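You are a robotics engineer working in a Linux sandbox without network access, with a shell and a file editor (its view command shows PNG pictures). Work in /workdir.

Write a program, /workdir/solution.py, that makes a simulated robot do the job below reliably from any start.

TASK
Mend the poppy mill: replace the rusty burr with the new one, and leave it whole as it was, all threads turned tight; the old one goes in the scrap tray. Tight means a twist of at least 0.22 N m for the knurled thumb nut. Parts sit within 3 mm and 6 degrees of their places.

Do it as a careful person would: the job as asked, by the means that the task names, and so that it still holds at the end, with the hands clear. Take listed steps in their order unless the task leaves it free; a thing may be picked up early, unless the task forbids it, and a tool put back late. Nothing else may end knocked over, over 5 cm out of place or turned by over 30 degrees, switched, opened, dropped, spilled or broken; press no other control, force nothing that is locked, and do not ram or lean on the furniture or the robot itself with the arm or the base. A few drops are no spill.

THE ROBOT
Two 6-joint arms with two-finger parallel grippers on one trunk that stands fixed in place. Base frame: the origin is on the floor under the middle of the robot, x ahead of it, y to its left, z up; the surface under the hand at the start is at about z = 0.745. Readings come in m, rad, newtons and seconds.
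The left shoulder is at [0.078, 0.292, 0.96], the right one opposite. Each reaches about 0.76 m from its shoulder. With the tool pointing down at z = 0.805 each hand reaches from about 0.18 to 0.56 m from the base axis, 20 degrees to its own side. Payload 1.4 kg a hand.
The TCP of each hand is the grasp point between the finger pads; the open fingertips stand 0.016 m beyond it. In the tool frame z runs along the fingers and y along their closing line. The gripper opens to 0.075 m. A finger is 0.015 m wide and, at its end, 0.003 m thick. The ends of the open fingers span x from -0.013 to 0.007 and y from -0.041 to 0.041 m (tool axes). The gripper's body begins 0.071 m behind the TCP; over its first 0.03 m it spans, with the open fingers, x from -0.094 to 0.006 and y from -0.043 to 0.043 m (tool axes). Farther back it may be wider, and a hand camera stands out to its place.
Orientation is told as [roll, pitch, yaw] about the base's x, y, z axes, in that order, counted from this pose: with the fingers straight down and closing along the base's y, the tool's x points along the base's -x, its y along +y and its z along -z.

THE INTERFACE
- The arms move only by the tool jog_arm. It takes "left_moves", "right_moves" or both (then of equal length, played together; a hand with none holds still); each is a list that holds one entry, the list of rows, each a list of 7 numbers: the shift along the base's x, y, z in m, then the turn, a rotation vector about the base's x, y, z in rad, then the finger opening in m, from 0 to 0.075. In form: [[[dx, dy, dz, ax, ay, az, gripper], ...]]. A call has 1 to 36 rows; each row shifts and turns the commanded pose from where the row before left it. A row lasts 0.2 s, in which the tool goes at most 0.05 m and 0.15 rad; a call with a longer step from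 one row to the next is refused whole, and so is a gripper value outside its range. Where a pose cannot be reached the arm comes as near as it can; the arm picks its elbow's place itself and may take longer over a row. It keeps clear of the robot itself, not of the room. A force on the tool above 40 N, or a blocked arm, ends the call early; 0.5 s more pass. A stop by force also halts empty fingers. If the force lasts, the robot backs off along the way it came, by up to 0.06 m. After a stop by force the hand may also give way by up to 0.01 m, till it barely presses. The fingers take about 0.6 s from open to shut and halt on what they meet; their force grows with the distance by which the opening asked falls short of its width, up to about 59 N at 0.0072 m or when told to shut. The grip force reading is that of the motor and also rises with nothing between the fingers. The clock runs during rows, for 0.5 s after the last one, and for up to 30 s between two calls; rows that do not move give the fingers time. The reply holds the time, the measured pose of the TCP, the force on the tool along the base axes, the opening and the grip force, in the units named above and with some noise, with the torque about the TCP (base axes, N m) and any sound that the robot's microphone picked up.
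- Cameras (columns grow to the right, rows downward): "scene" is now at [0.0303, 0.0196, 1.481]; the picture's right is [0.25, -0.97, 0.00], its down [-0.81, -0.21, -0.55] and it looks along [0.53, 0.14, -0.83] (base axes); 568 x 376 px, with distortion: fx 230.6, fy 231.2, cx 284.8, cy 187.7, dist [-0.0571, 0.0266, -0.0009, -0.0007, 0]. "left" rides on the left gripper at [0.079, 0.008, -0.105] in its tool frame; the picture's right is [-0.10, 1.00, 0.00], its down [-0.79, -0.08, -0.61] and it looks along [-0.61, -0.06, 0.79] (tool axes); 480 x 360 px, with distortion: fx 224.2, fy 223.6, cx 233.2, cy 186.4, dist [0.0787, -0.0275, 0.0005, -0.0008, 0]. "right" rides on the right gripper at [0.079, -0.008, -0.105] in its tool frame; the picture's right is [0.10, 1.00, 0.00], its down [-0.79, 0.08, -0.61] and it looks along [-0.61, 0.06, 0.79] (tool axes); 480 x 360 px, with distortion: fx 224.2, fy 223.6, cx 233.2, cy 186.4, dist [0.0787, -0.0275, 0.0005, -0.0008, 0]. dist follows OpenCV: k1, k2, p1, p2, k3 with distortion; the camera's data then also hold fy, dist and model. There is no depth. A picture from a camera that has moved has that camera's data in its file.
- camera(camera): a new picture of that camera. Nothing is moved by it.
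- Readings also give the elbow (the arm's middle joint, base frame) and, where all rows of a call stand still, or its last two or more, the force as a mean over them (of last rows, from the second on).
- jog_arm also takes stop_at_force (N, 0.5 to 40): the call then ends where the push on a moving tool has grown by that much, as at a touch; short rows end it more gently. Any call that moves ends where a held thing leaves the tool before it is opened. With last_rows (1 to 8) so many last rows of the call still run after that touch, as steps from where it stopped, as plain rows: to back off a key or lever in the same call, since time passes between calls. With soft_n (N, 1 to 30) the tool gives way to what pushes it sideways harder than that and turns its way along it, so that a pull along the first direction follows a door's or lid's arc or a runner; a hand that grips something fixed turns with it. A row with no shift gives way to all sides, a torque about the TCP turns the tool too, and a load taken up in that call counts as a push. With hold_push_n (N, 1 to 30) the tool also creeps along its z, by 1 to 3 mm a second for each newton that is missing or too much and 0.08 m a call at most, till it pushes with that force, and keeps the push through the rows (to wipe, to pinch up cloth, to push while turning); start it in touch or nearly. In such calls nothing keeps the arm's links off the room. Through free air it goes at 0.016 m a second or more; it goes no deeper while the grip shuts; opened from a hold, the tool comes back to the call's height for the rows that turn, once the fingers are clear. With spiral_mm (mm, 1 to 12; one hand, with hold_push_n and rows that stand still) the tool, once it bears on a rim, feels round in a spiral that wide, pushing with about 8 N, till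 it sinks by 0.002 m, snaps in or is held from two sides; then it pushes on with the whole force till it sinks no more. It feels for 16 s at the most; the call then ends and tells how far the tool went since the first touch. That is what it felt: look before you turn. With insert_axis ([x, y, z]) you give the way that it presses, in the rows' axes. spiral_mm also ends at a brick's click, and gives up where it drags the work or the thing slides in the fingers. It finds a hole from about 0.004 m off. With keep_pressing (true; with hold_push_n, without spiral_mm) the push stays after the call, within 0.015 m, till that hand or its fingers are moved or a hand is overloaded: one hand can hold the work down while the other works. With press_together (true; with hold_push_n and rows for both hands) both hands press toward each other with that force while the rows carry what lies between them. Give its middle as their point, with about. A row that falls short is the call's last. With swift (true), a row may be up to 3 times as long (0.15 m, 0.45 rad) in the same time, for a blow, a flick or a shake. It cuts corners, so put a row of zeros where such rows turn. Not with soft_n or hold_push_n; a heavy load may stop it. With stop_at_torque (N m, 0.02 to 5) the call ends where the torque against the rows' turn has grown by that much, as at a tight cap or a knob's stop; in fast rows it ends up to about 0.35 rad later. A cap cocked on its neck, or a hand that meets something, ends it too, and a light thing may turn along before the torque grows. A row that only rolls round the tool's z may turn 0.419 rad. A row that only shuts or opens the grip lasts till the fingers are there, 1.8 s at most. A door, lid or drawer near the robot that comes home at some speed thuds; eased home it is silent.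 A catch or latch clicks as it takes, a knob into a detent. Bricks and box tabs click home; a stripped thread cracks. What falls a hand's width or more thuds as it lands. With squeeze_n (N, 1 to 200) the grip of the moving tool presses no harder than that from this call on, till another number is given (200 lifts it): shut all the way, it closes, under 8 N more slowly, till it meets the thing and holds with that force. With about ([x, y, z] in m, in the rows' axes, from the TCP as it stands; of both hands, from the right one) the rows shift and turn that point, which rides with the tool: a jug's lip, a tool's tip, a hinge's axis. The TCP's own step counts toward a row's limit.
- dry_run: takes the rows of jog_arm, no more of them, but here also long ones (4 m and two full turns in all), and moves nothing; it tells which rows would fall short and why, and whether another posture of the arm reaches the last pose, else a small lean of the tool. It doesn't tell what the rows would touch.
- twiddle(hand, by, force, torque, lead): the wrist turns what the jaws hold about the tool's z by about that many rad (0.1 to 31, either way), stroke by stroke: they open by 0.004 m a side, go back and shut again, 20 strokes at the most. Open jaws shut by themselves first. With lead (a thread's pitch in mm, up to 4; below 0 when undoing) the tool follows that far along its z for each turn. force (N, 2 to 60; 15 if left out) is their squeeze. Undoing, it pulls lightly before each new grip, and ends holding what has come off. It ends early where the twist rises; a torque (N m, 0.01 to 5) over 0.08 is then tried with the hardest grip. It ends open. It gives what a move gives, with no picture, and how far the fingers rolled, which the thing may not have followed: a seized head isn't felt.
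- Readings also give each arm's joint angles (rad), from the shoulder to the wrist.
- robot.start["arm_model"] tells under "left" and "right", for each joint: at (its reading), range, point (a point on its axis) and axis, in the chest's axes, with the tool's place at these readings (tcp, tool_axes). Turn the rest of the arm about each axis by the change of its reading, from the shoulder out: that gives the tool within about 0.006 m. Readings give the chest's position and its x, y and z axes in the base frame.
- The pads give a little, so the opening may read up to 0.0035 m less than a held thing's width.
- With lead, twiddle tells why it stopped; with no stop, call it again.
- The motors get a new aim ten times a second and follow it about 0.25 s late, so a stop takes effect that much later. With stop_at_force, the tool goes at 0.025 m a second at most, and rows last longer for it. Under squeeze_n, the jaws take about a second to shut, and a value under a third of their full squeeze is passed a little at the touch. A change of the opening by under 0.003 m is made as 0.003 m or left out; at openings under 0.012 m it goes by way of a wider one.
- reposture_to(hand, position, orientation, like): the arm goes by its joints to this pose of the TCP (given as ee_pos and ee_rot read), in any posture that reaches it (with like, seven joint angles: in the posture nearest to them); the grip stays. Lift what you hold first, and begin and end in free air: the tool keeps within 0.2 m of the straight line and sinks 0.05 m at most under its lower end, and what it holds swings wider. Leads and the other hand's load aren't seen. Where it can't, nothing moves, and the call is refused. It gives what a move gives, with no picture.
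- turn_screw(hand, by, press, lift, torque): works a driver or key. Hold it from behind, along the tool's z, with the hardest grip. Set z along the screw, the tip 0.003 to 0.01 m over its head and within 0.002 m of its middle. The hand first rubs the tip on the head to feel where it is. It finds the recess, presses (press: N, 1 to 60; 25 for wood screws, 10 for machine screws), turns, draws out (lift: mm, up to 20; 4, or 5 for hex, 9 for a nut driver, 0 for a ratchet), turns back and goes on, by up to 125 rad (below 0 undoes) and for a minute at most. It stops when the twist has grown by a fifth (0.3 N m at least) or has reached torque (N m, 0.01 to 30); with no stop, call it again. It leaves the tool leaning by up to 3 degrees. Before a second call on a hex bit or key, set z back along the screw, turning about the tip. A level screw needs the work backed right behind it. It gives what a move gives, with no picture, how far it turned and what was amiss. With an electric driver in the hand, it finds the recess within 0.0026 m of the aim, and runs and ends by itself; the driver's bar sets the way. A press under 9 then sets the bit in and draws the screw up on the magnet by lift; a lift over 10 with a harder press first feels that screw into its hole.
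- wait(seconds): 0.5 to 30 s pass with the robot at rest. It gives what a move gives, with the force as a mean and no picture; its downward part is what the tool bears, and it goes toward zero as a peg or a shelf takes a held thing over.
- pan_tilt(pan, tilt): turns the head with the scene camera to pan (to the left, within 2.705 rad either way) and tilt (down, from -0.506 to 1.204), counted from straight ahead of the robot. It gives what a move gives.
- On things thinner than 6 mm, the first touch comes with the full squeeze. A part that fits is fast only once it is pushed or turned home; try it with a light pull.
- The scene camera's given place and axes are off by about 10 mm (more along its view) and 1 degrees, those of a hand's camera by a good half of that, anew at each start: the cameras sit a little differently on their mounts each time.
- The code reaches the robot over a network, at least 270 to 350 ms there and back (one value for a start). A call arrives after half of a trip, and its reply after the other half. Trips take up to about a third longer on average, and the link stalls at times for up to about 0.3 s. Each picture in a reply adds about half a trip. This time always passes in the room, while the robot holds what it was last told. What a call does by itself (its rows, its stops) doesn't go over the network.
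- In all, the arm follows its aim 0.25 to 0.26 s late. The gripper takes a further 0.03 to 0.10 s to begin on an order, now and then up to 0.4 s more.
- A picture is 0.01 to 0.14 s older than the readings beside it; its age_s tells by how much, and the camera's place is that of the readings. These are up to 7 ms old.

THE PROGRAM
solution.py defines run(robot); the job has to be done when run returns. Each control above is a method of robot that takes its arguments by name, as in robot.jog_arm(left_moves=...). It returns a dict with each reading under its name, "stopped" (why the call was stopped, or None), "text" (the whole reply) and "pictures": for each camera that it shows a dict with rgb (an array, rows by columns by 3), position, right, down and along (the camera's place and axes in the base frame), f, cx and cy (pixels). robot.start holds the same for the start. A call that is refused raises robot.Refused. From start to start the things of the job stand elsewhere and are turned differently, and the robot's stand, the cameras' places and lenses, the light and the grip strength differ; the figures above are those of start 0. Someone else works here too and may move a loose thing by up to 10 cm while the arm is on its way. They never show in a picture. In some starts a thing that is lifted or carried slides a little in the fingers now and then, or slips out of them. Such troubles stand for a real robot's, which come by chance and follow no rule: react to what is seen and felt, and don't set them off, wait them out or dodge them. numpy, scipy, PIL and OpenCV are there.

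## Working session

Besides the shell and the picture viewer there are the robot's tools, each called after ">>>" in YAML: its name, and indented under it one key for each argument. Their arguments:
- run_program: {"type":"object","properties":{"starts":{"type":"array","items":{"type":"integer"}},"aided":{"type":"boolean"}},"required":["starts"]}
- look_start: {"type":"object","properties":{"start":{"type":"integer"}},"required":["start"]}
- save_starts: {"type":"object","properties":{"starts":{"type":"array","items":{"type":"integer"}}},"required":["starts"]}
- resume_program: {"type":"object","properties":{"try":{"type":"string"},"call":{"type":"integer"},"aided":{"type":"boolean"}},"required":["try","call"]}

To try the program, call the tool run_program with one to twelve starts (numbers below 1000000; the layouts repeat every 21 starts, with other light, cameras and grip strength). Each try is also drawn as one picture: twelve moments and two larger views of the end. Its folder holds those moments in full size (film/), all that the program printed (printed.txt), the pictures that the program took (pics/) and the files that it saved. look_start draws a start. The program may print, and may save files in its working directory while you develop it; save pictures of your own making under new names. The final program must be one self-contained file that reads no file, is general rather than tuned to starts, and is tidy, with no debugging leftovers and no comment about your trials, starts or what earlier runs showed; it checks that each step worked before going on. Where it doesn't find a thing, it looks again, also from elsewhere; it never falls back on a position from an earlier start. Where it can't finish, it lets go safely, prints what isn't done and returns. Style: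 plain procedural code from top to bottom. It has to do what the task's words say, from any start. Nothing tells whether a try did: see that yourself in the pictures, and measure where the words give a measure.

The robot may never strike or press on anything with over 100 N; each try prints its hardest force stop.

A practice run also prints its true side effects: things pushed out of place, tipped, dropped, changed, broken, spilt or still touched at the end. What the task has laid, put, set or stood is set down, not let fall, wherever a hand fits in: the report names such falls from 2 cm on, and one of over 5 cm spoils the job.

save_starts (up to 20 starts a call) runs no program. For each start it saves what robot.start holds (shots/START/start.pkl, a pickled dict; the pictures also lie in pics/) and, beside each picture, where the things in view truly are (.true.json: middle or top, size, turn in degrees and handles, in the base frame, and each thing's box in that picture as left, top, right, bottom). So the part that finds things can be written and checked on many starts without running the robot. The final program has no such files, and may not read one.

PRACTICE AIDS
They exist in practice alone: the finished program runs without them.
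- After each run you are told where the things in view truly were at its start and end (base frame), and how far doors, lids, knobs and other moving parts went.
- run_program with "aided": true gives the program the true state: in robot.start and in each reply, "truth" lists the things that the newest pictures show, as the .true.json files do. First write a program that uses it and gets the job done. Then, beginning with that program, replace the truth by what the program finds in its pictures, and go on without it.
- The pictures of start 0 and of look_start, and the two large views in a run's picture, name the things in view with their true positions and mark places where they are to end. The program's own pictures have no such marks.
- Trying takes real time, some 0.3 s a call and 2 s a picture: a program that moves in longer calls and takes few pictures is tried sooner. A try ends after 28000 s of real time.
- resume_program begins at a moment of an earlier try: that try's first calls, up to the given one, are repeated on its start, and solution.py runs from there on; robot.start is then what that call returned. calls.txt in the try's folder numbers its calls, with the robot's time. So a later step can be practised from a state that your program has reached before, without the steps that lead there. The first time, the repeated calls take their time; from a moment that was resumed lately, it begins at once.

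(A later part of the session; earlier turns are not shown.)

```bash
cd /workdir && cat > slips.py <<'EOF'
"""where slipped parts came to lie"""
import sys,glob,re,dev,numpy as np,hooks
for f in sorted(glob.glob(f'runs/{sys.argv[1]}*')):
    ev=[(int(m[1]),m[2]) for m in re.finditer(r'^(\d+) Trouble: the (.*) slipped',open(f+'/printed.txt').read(),re.M)]
    if not ev: continue
    R=dev.records(f); n0=R[0][1].get('n0',0)
    for n,name in ev:
        r=R[n-n0][2]; hand='left' if 'left_moves' in R[n-n0][1] else 'right'
        s=f"{f[5:]} {n} {name} hand={(np.array(r[hand+'_ee_pos'])*1000-[0,0,745]).round()} "+' | '.join(l for l in r['text'].split('\n') if l.startswith(('heard','stopped')) or 'left the' in l)[:200]
        for k,kw,r2 in R[n-n0:]:
            T={t['name']:t for t in r2.get('truth',[])} if r2.get('pictures') else {}
            if hooks.TRUE[name] in T:
                t=T[hooks.TRUE[name]]; s+=f"\n      true {(np.array(t['centre'])*1000-[0,0,745]).round()} tilt {t['tilt']}"; break
        print(s)
EOF
python slips.py 033
```

```text
033_start2 87 nut hand=[364. 263.  52.] heard: thud | stopped in row 10 (left hand): the held thing left the tool; the commanded pose is now the measured one
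      true [362. 259.   7.] tilt 0
033_start2 107 collar hand=[296. 324.  32.] stopped in row 12 (left hand): the held thing left the tool; the commanded pose is now the measured one
      true [304. 337.   6.] tilt 0
033_start2 142 runner hand=[402. -18.  88.] heard: thud | stopped in row 10 (left hand): the held thing left the tool; the commanded pose is now the measured one
      true [411. -15.  10.] tilt 0
033_start2 159 rusty burr hand=[310. 132. 146.] stopped in row 8 (left hand): the held thing left the tool; the commanded pose is now the measured one
      true [310. 132.  48.] tilt 0
033_start3 121 hopper hand=[491. 224. 194.] stopped in row 7 (left hand): the held thing left the tool; the commanded pose is now the measured one
      true [487. 230.  92.] tilt 0
033_start7 96 nut hand=[334. 194. 154.] heard: thud | stopped in row 7 (left hand): the held thing left the tool; the commanded pose is now the measured one
      true [ 234.  122. -738.] tilt 0
033_start7 125 collar hand=[256. 197.  33.] stopped in row 12 (left hand): the held thing left the tool; the commanded pose is now the measured one
      true [253. 212.   6.] tilt 0
033_start7 141 hopper hand=[381.  67. 194.] stopped in row 7 (left hand): the held thing left the tool; the commanded pose is now the measured one
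      true [379.  61.  92.] tilt 0
```

```bash
cd /workdir && python - <<'EOF'
import json
t=json.load(open('shots/7/pics/000_scene.true.json'))
t=t if isinstance(t,list) else t.get('things',t)
for x in t: print({k:x[k] for k in x if k in('name','centre','size','yaw')})
EOF
grep -h twist runs/033_start{1,4,8}/log.txt | awk '{printf "%s/%s ",$4,$6} END{print ""}'; grep -n "stopped\|reach" runs/033_start12/log.txt | cut -c1-250 | head
```

```text
{'name': 'poppy mill foot', 'centre': [0.38, 0.061, 0.821], 'size': [0.136, 0.136, 0.152], 'yaw': -102.0}
{'name': 'new burr', 'centre': [0.552, 0.265, 0.757], 'size': [0.054, 0.054, 0.012], 'yaw': 34.0}
{'name': 'dark runner', 'centre': [0.38, 0.061, 0.809], 'size': [0.054, 0.051, 0.02], 'yaw': -102.0}
{'name': 'brass hopper', 'centre': [0.38, 0.061, 0.837], 'size': [0.058, 0.055, 0.047], 'yaw': -102.0}
{'name': 'mill crank', 'centre': [0.373, 0.029, 0.868], 'size': [0.097, 0.03, 0.049], 'yaw': -102.0}
{'name': 'thrust collar', 'centre': [0.38, 0.061, 0.867], 'size': [0.024, 0.024, 0.012], 'yaw': -102.0}
{'name': 'knurled thumb nut', 'centre': [0.38, 0.061, 0.88], 'size': [0.036, 0.034, 0.014], 'yaw': -102.0}
{'name': 'axle cap', 'centre': [0.38, 0.061, 0.896], 'size': [0.018, 0.018, 0.016], 'yaw': -102.0}
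{'name': 'rusty burr', 'centre': [0.38, 0.061, 0.793], 'size': [0.054, 0.054, 0.012], 'yaw': -102.0}
{'name': 'scrap', 'size': [0.104, 0.104], 'yaw': -98.0}
{'name': 'spares board', 'centre': [0.528, 0.271, 0.75], 'size': [0.11, 0.11, 0.01], 'yaw': -113.0}
{'name': 'scrap tray', 'centre': [0.545, -0.127, 0.756], 'size': [0.11, 0.11, 0.022], 'yaw': -98.0}
0.11/0.09 0.08/0.1 0.04/0.12 0.05/0.07 0.08/0.1 0.11/0.07 0.07/0.06 0.04/0.08 0.06/0.09 0.07/0.06 0.00/0.07 0.07/0.1 0.08/0.1 -0.01/0.07 0.02/0.12 0.03/0.13 0.05/0.11 0.11/0.08 0.05/0.1 0.19/0.19 0.28/0.31 0.37/0.34 0.48/0.47 0.07/0.08 0.10/0.11 0.11/0.1 0.08/0.07 0.07/0.1 0.09/0.1 0.07/0.11 0.06/0.08 0.07/0.08 0.09/0.09 0.10/0.08 0.10/0.11 0.03/0.08 0.10/0.07 0.07/0.09 0.07/0.09 0.02/0.1 0.06/0.07 0.05/0.13 0.11/0.12 0.11/0.07 0.12/0.13 0.14/0.12 0.26/0.24 0.36/0.35 0.46/0.39 0.07/0.05 0.09/0.09 0.04/0.08 0.05/0.1 0.05/0.11 0.04/0.07 0.09/0.12 0.03/0.12 0.02/0.09 -0.00/0.09 0.00/0.06 -0.03/0.07 -0.00/0.12 -0.01/0.1 0.05/0.11 0.08/0.13 0.02/0.02 0.00/0.06 0.01/0.13 0.01/0.04 0.06/0.08 0.16/0.23 0.25/0.31 0.31/0.4 0.49/0.55 
188:195 340 !! stopped in row 9 (left hand): the held thing left the tool; the commanded pose is now the measured one
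189:195 340 EXC Trouble('the left arm was stopped')
190:195 340 EXC Trouble('the left arm was stopped')
191:195 PRINT Trouble: the left arm was stopped.
219:219 381 !! left hand out of reach, approached as far as the arm can: row 4 (row 4: joint 4 at its end (1 is at the shoulder); short by 0.006 m and 0.035 rad)
220:220 382 EXC Trouble('the left arm was stopped')
221:220 382 EXC Trouble('the left arm was stopped')
222:220 PRINT Trouble: the left arm was stopped.
264:266 455 !! stopped in row 7 (left hand): the held thing left the tool; the commanded pose is now the measured one
265:266 455 EXC Trouble('the left arm was stopped')
```

View /workdir/runs/033_start2/film.png

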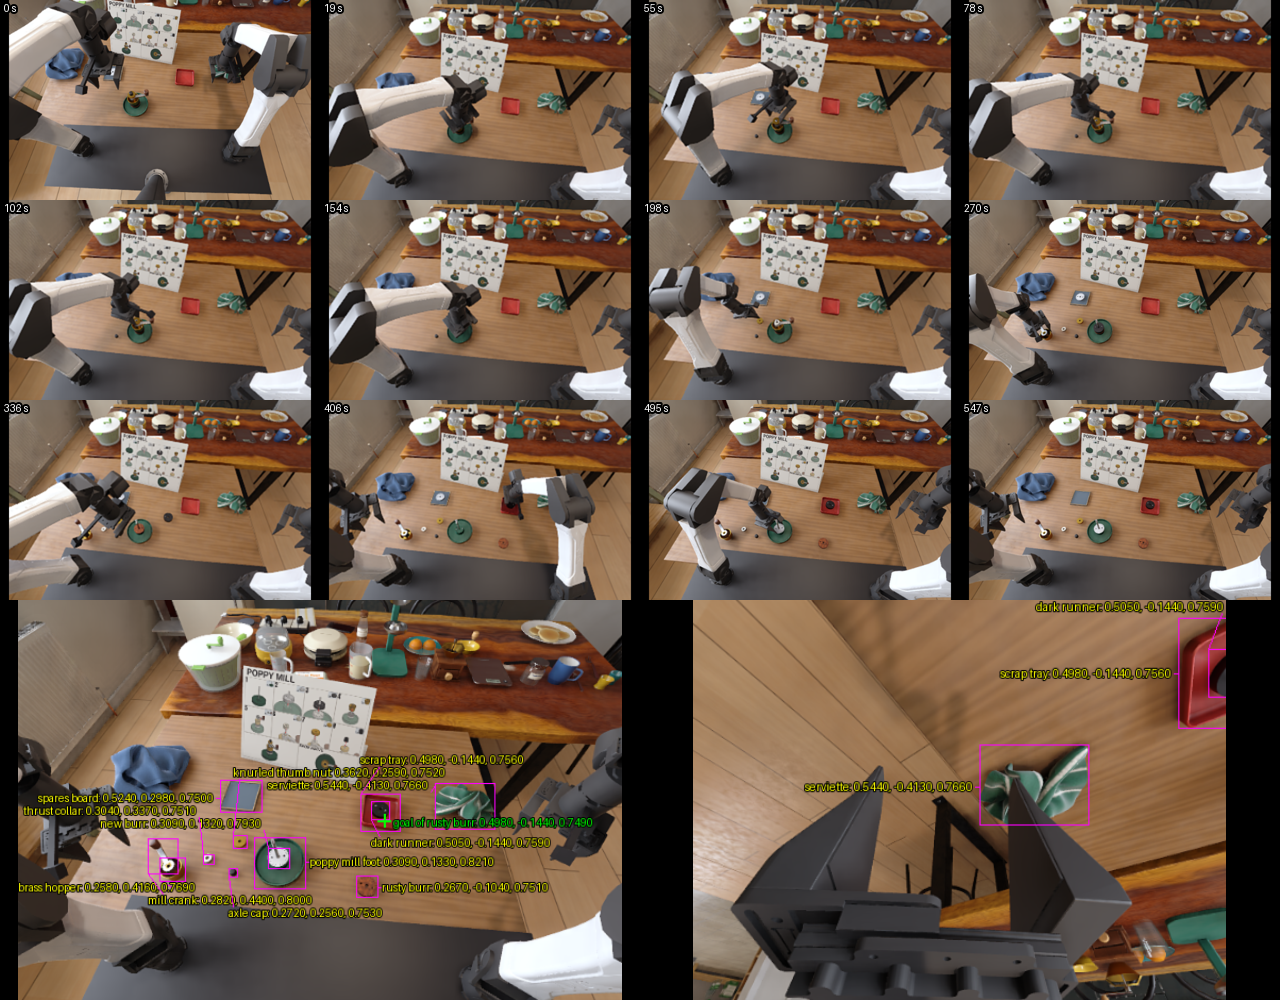

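```bash
cd /workdir && cat > /tmp/e2.py <<'EOF'
import sys; sys.path.insert(0,'/workdir')
from ed import rep,func
rep('''weight=weight, p=None, R=np.eye(3), doubt=0.0, place="table")''','''weight=weight, p=None, R=np.eye(3), doubt=0.0, place="table", holder=None)''')
rep('''def in_tray(thing):''','''def loose_seat(part):
    """The height at which a part rests when it is only laid on the mill."""
    return part.seat + FREE_TURNS * PITCH * (part is world.nut)


def in_tray(thing):''')
rep('''    heard = reply.get("text", "").partition("heard:")[2].partition("\\n")[0]
''','''    heard = str(reply.get("heard"))
''')
rep('''    arm.part, arm.hold_share, arm.checked_at, part.place = part, 0.0, None, "hand"
''','''    arm.part, arm.hold_share, arm.checked_at, part.place, part.holder = part, 0.0, None, "hand", arm
''')
rep('''    arm, place = world.left, part.p
    yaw = grip_on_mill(part)
    note_yaws(part)
''','''    arm, place, untouched = world.left, part.p, part.holder is None
    yaw = grip_on_mill(part)
    if untouched:
        note_yaws(part)
''')
rep('''        if part is world.nut and part.p[2] < part.seat + FREE_TURNS * PITCH - 1e-6:''','''        if part is world.nut and part.p[2] < loose_seat(part) - 1e-6:''')
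rep('''min(nut.p[2] + stroke * PITCH, nut.seat + FREE_TURNS * PITCH)]''','''min(nut.p[2] + stroke * PITCH, loose_seat(nut))]''')
rep('''    arm = world.left
    seat = part.seat + (FREE_TURNS * PITCH if part is world.nut else 0)
''','''    arm, seat = world.left, loose_seat(part)
''')
rep('''            felt = twist(arm)
            if felt > TWIST and turns > FREE_TURNS - 1:
''','''            felt = twist(arm)
            if felt > TWIST:
''')
rep('''                set_fingers(arm, opening_for(nut))
                return
    raise Trouble("the nut does not get tight")''','''                set_fingers(arm, opening_for(nut))
                if turns < FREE_TURNS - 2:
                    raise Trouble("the nut got tight too high up")
                return
    raise Trouble("the nut does not get tight")''')
rep('''                nut.p = world.foot.p + nut.seat * UP
                set_fingers(arm, opening_for(nut))
                if turns < FREE_TURNS - 2:
                    raise Trouble("the nut got tight too high up")
                return
''','''                set_fingers(arm, opening_for(nut))
                if turns < FREE_TURNS - 2:
                    raise Trouble("the nut binds too high up")
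                nut.p = world.foot.p + nut.seat * UP
                return
''')
func('empty_hand','''
def empty_hand(arm):
    """Set down what the hand holds, on the mill if it is nearly home there, and take the hand away."""
    part = arm.part
    if part and on_axle(part) and part.p[2] < loose_seat(part) + 0.015:
        press(arm, 5)
        release(arm, "mill", world.foot.p + loose_seat(part) * UP)
    elif part:
        if on_axle(part):
            lift_clear(part, yaw_of(arm.R))
        set_down(arm, *first(parking(arm, part, arm.p), f"set down the {part.name}"))
    set_fingers(arm, max(arm.width, 0.062))
    rest(arm)


def let_go(arm):
    """Lower what the hand holds until it bears on anything, open the fingers and take the hand away."""
    for _ in range(10):
        height = arm.p[2]
        if arm.part:
            dip(arm, 0.02, push=4)
        if arm.p[2] > height - 0.005:
            break
    arm.part = None
    set_fingers(arm, WIDE_OPEN)
    rest(arm)
''')
func('find_lost','''
def find_on_axle(part):
    """Look whether a lost part has slid down the axle, onto its seat or onto the tips of the pins there."""
    arm, seat = world.left, loose_seat(part)
    gaze(arm, world.foot.p + seat * UP, 0, 30 * DEG, 0.2)
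    view = check_mill(arm)
    doubt = np.diag(np.square([1.5 * MM, 1.5 * MM, 1.5 * MM, 0.002, 0.002, 0.002]))
    share, height = max((fit(view, altered(part, p=world.foot.p + height * UP, R=np.eye(3), extras=[]), doubt)[0], height)
                        for height in (seat, seat + PIN))
    if share < 0.65:
        return False
    part.place, part.p, part.R = "mill", world.foot.p + height * UP, turn(yaw_of(part.R) * UP)
    world.stack.append(part)
    if part is world.hopper:
        find_mill()
    return True


def find_fallen(part):
    """Look for a lost part on the table, first under where it was last held."""
    arm, under = part.holder, part.p * [1, 1, 0]
    spots = sorted(np.mgrid[0.28:0.56:0.26, -0.24:0.54:0.25, 0:1].reshape(3, -1).T, key=lambda spot: norm(spot - under))
    for spot, yaw, reach in [(under, 0, 0.06), (under, 70, 0.12), (under, -70, 0.12)] + [(spot, 0, 0.16) for spot in spots]:
        part.p, part.R, part.doubt = spot, turn(yaw_of(part.R) * UP), 0.02
        if spot[1] * arm.side < -0.15:
            rest(arm)
            arm = world.left if arm is world.right else world.right
        gaze(arm, spot, yaw * DEG, 5 * DEG, 0.21)
        if sight(arm, look(arm), part, reach):
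            part.place = "table"
            return rest(arm)
    part.p = under
    raise Trouble(f"the {part.name} cannot be found")
''')
func('recover','''
def recover():
    """Get back to a known state, with the hands empty and every part found."""
    for arm in sorted((world.left, world.right), key=lambda arm: arm.part is None):
        empty_hand(arm)
    if world.crank_yaw is not None:
        find_mill()
    for part in world.things:
        if part.place == "lost" and not (norm((part.p - world.foot.p)[:2]) < 0.03 and find_on_axle(part)):
            find_fallen(part)
''')
func('attempt','''
def attempt(step, parts):
    """Do a step, up to six times. Tells whether it worked."""
    for number in range(6):
        try:
            if number:
                recover()
            step(*parts)
            return True
        except (Trouble, world.robot.Refused, np.linalg.LinAlgError) as trouble:
            print(f"Trouble: {trouble}.")
    return False
''')
func('give_up','''
def give_up(undone):
    print("Not done: " + ", ".join(undone) + ".")
    for arm in sorted((world.left, world.right), key=lambda arm: arm.part is None):
        for way_out in (empty_hand, let_go, let_go):
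            try:
                way_out(arm)
                break
            except (Trouble, world.robot.Refused, np.linalg.LinAlgError) as trouble:
                print(f"The {arm.name} hand is not clear yet: {trouble}.")
''')
EOF
python /tmp/e2.py && python - <<'EOF'
import dev
R=dev.records('runs/033_start1')
print([(i,r.get('heard')) for i,(k,kw,r) in enumerate(R) if r.get('heard')], [k for k in R[5][2].keys()])
EOF
```

```text
[(26, 'pop'), (558, 'snap')] ['stopped', 'text', 'time_s', 'left_ee_pos', 'left_ee_rot', 'left_wrist_force', 'left_ft_torque', 'left_width', 'left_grasp_force', 'left_joint angles', 'left_elbow', 'right_ee_pos', 'right_ee_rot', 'right_wrist_force', 'right_ft_torque', 'right_width', 'right_grasp_force', 'right_joint angles', 'right_elbow', "left joints allow a turn about the tool's z of", 'chest position', 'chest axes', 'head pan, tilt', 'truth', 'pictures']
```

```bash
cd /workdir && python - <<'EOF'
s=open('mock.py').read()
s=s.replace("sol.set_joints(arm,arm.q); arm.command=arm.q\n","sol.set_joints(arm,arm.q); arm.command=arm.q; return np.zeros(6)\n")
s=s.replace("    def look(arm):","""    def creep(arm,change,way): n[0]+=1.2; drive(arm,[arm.q+change]); return way
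    def drop(seat,yaw):
        a=W.left
        for e in(14,-14,0):
            if sol.joints_for(a,*sol.held_pose(a,W.foot.p+(seat+.014)*UP,yaw+e*sol.DEG))[1]>0 or not e: sol.try_on_pins(seat,yaw+e*sol.DEG)
            else: note('no room for turn',e)
    def look(arm):""")
s=s.replace("vars(sol).update(drive=drive,","vars(sol).update(drive=drive,creep=creep,rock=lambda a,p:None,drop_onto_pins=drop,")
open('mock.py','w').write(s)
s=open('hooks.py').read()
s=s.replace("'find_mill','find_lost')","'find_mill','find_fallen','find_on_axle','grip_on_mill','loosen','try_on_pins','empty_hand','let_go','reach_down','rock')")
s=s.replace("    wrap('twist',","    wrap('creep',lambda o,arm,c,w:log('creep',(c*1000).round(),armst(arm)))\n    wrap('try_on_pins',lambda o,seat,yaw:log('pins: %.1f over seat'%((o-seat)*1000)))\n    wrap('find_on_axle',lambda o,part:log('on axle',o,vs(part)))\n    wrap('grasp',lambda o,arm,part:log('grasp',o,'w=%.1f'%(arm.width*1000)))\n    wrap('twist',")
open('hooks.py','w').write(s)
s=open('dev.py').read()
s=s.replace("    return st['index']","    if not hasattr(W,'cap_fast'): W.cap_fast=W.cap.place=='mill'\n    return st['index']")
open('dev.py','w').write(s)
EOF
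export OMP_NUM_THREADS=1; time python mock.py 0 2 2>&1 | cut -c1-200 | tail -80
```

```text
5/0 mill [510. 140.] ok t=779 cpu=15 relays=['new']
      putting on the hopper: no room for turn 14
10/0 mill [488. 122.] ok t=788 cpu=8 relays=['new']
      putting on the hopper: not in view mill @ [224.   2.]
16/0 mill [454. 111.] ok t=802 cpu=9 relays=['new', 'hop']
      putting on the hopper: no room for turn 14
3/1 mill [482. 224.] ok t=781 cpu=8 relays=['new']
      putting on the hopper: no room for turn -14
4/1 mill [463.  74.] ok t=789 cpu=8 relays=['new']
      putting on the hopper: not in view mill @ [223.   5.]
10/1 mill [488. 128.] ok t=786 cpu=9 relays=['new']
      putting on the hopper: not in view mill @ [224.   5.]
40 of 40
real	3m23.378s
user	6m7.441s
sys	0m0.383s
```

```bash
cd /workdir && ls fits | head -40; cat colours2.py | head -40
```

```text
024_start0.pkl
024_start12.pkl
024_start2.pkl
025_start0.pkl
026_start0.pkl
031_start0.pkl
t_033_start1.pkl
t_033_start12.pkl
t_033_start15.pkl
t_033_start17.pkl
t_033_start2.pkl
t_033_start3.pkl
t_033_start4.pkl
t_033_start5.pkl
t_033_start6.pkl
t_033_start7.pkl
t_033_start8.pkl
t_033_start9.pkl
import sys; sys.path.insert(0,'/workdir')
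import dev,pickle,numpy as np,glob,cv2
sol=dev.load(); np.set_printoptions(precision=2,suppress=True)
out={}
for f in sorted(glob.glob('fits/t_*.pkl')):
    for d in pickle.load(open(f,'rb')):
        v=d['view']; t=d['thing']
        if d['run']=='033_start2' and 186<d['n']<275: continue
        v.rgb=v.rgb.astype(np.float32); v.logs=np.log(v.rgb+12)
        r0=t.bands[0,2] if t.name!='hopper' else t.bands[1,2]; top=t.bands[0,3] if t.name!='hopper' else t.bands[1,3]
        # model seen from the corrected camera: shift by the fitted change
        p=t.p
        e=sol.outline(v,t); e=sol.select(e,~e.inner&(e.level<2))
        # realign
        sh,p,R=sol.fit(v,t,np.diag([.01,.01,.002,1e-3,1e-3,1e-3])**2) if 0 else (1,t.p+d['change'][:3],t.R)
        best=None
        for cand in (t.p,p):
            t2=sol.altered(t,p=cand); e=sol.outline(v,t2); e=sol.select(e,~e.inner&(e.level<2)&(sol.covered_by(v.mask,e.uv)==0))
            if len(e.uv)<10: continue
            s=np.linalg.norm(sol.sample(v.rgb,e.uv+1.5*e.normal)-sol.sample(v.rgb,e.uv-1.5*e.normal),axis=1).mean()
            if best is None or s>best[0]: best=s,t2,e
        if best is None: continue
        _,t2,e=best
        pixel=np.linalg.norm(t2.p-v.p)/v.focus[0]; gap=max(1.5,.14*r0/pixel)
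        o=sol.sample(v.logs,e.uv+gap*e.normal); i=sol.sample(v.logs,e.uv-gap*e.normal)
        face=np.median(sol.sample(v.logs,sol.pixels(v,t2.p+sol.circle(24)*.7*r0+top*sol.UP)),0)
        out.setdefault(t.name,[]).append(np.r_[np.median(o-i,0),np.median(o,0)-face])
for k,a in out.items():
    a=np.array(a); B=np.array([[1/3,1/3,1/3],[1,-1,0],[0,1,-1]])
    for nm,x in(('edge',a[:,:3]),('face',a[:,3:])):
        x=x@B.T; print(f'{k:11s}',nm,len(a),'lum,R-G,G-B: 3%',np.percentile(x,3,0),'50%',np.median(x,0),'97%',np.percentile(x,97,0))
```

```bash
cd /workdir && cat > /tmp/h.py <<'EOF'
import sys; sys.path.insert(0,'/workdir')
import dev,pickle,numpy as np,glob,cv2
sol=dev.load(); np.set_printoptions(precision=2,suppress=True,linewidth=200)
class R0: start=pickle.load(open('/workdir/shots/0/start.pkl','rb'))
sol.set_up(R0); W=sol.world
hue={t.name:t.hue for t in W.things}
out={}; brd=[]
for f in sorted(glob.glob('fits/t_*.pkl')):
    for d in pickle.load(open(f,'rb')):
        v=d['view']; t=d['thing']
        if d['run']=='033_start2' and 186<d['n']<275: continue
        v.rgb=v.rgb.astype(np.float32); v.logs=np.log(v.rgb+12)
        if t.name in('mill','scrap tray'): continue
        tray=t.name=='rusty burr' and t.p[0]>.46
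        t.hue=sol.RUST_ON_RED if tray else hue[t.name]
        s,p,R=sol.sweep(v,t,.03)
        out.setdefault(t.name+' tray'*int(tray),[]).append((s,np.linalg.norm(p-t.p)*1000,d['run'][9:],d['n']))
        if t.name=='new burr':
            e=sol.outline(v,sol.altered(t,p=p)); e=sol.select(e,e.shown&~e.inner)
            brd.append((t.p[2]>0,np.percentile(sol.sample(v.logs,e.uv+4*e.normal)@[1,0,-1],30)))
for k,a in out.items():
    print(k,len(a),'score pct',np.percentile([x[0] for x in a],[0,5,50]),'off',np.percentile([x[1] for x in a],[50,95,100]),[(round(x[0],2),round(x[1]),x[2],x[3]) for x in a if x[0]<.55 or x[1]>8])
print('board',np.sort([b for a,b in brd if a]));print('table',np.sort([b for a,b in brd if not a]))
EOF
python /tmp/h.py
```

```text
cap 20 score pct [0.75 0.75 0.81] off [1.64 4.22 5.19] []
nut 20 score pct [0.58 0.62 0.87] off [0.   3.73 3.73] []
collar 20 score pct [0.95 0.96 0.99] off [1.15 2.5  5.27] []
hopper 50 score pct [0.45 0.61 0.62] off [2.73 5.45 6.1 ] [(np.float64(0.45), 3, '5', 315)]
runner 20 score pct [0.85 0.85 0.91] off [0.   0.13 2.5 ] []
rusty burr 41 score pct [0.74 0.78 0.84] off [ 2.5  26.1  30.92] [(np.float64(0.8), 27, '1', 186), (np.float64(0.85), 22, '15', 174), (np.float64(0.8), 9, '17', 232), (np.float64(0.82), 26, '3', 186), (np.float64(0.82), 24, '4', 173), (np.float64(0.82), 19, '5', 178), (np.float64(0.81), 31, '6', 210), (np.float64(0.83), 15, '7', 196), (np.float64(0.81), 10, '8', 208)]
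rusty burr tray 9 score pct [0.54 0.55 0.57] off [2.5  3.54 3.54] [(np.float64(0.54), 3, '17', 258), (np.float64(0.55), 0, '6', 236)]
new burr 36 score pct [0.64 0.67 0.85] off [3.02 8.18 9.01] [(np.float64(0.84), 9, '3', 216), (np.float64(0.87), 9, '5', 226)]
board [-0.4  -0.39 -0.38 -0.37 -0.34 -0.34 -0.34 -0.32 -0.32 -0.31 -0.3  -0.3  -0.29 -0.29 -0.27 -0.27 -0.14 -0.12]
table [0.07 0.08 0.15 0.28 0.28 0.29 0.3  0.31 0.32 0.39 0.42 0.45 0.45 0.45 0.46 0.46 0.54 0.6 ]
```

```bash
cd /workdir && python - <<'EOF'
from ed import rep
rep("@ [1, 0, -1], 30) < -0.05","@ [1, 0, -1], 30) < -0.03")
EOF
./go.sh "spy=True"; cat solution.py
```

```text
import sys
sys.path.insert(0,'/workdir')
import dev

def run(robot):
    dev.run(robot,spy=True)
```

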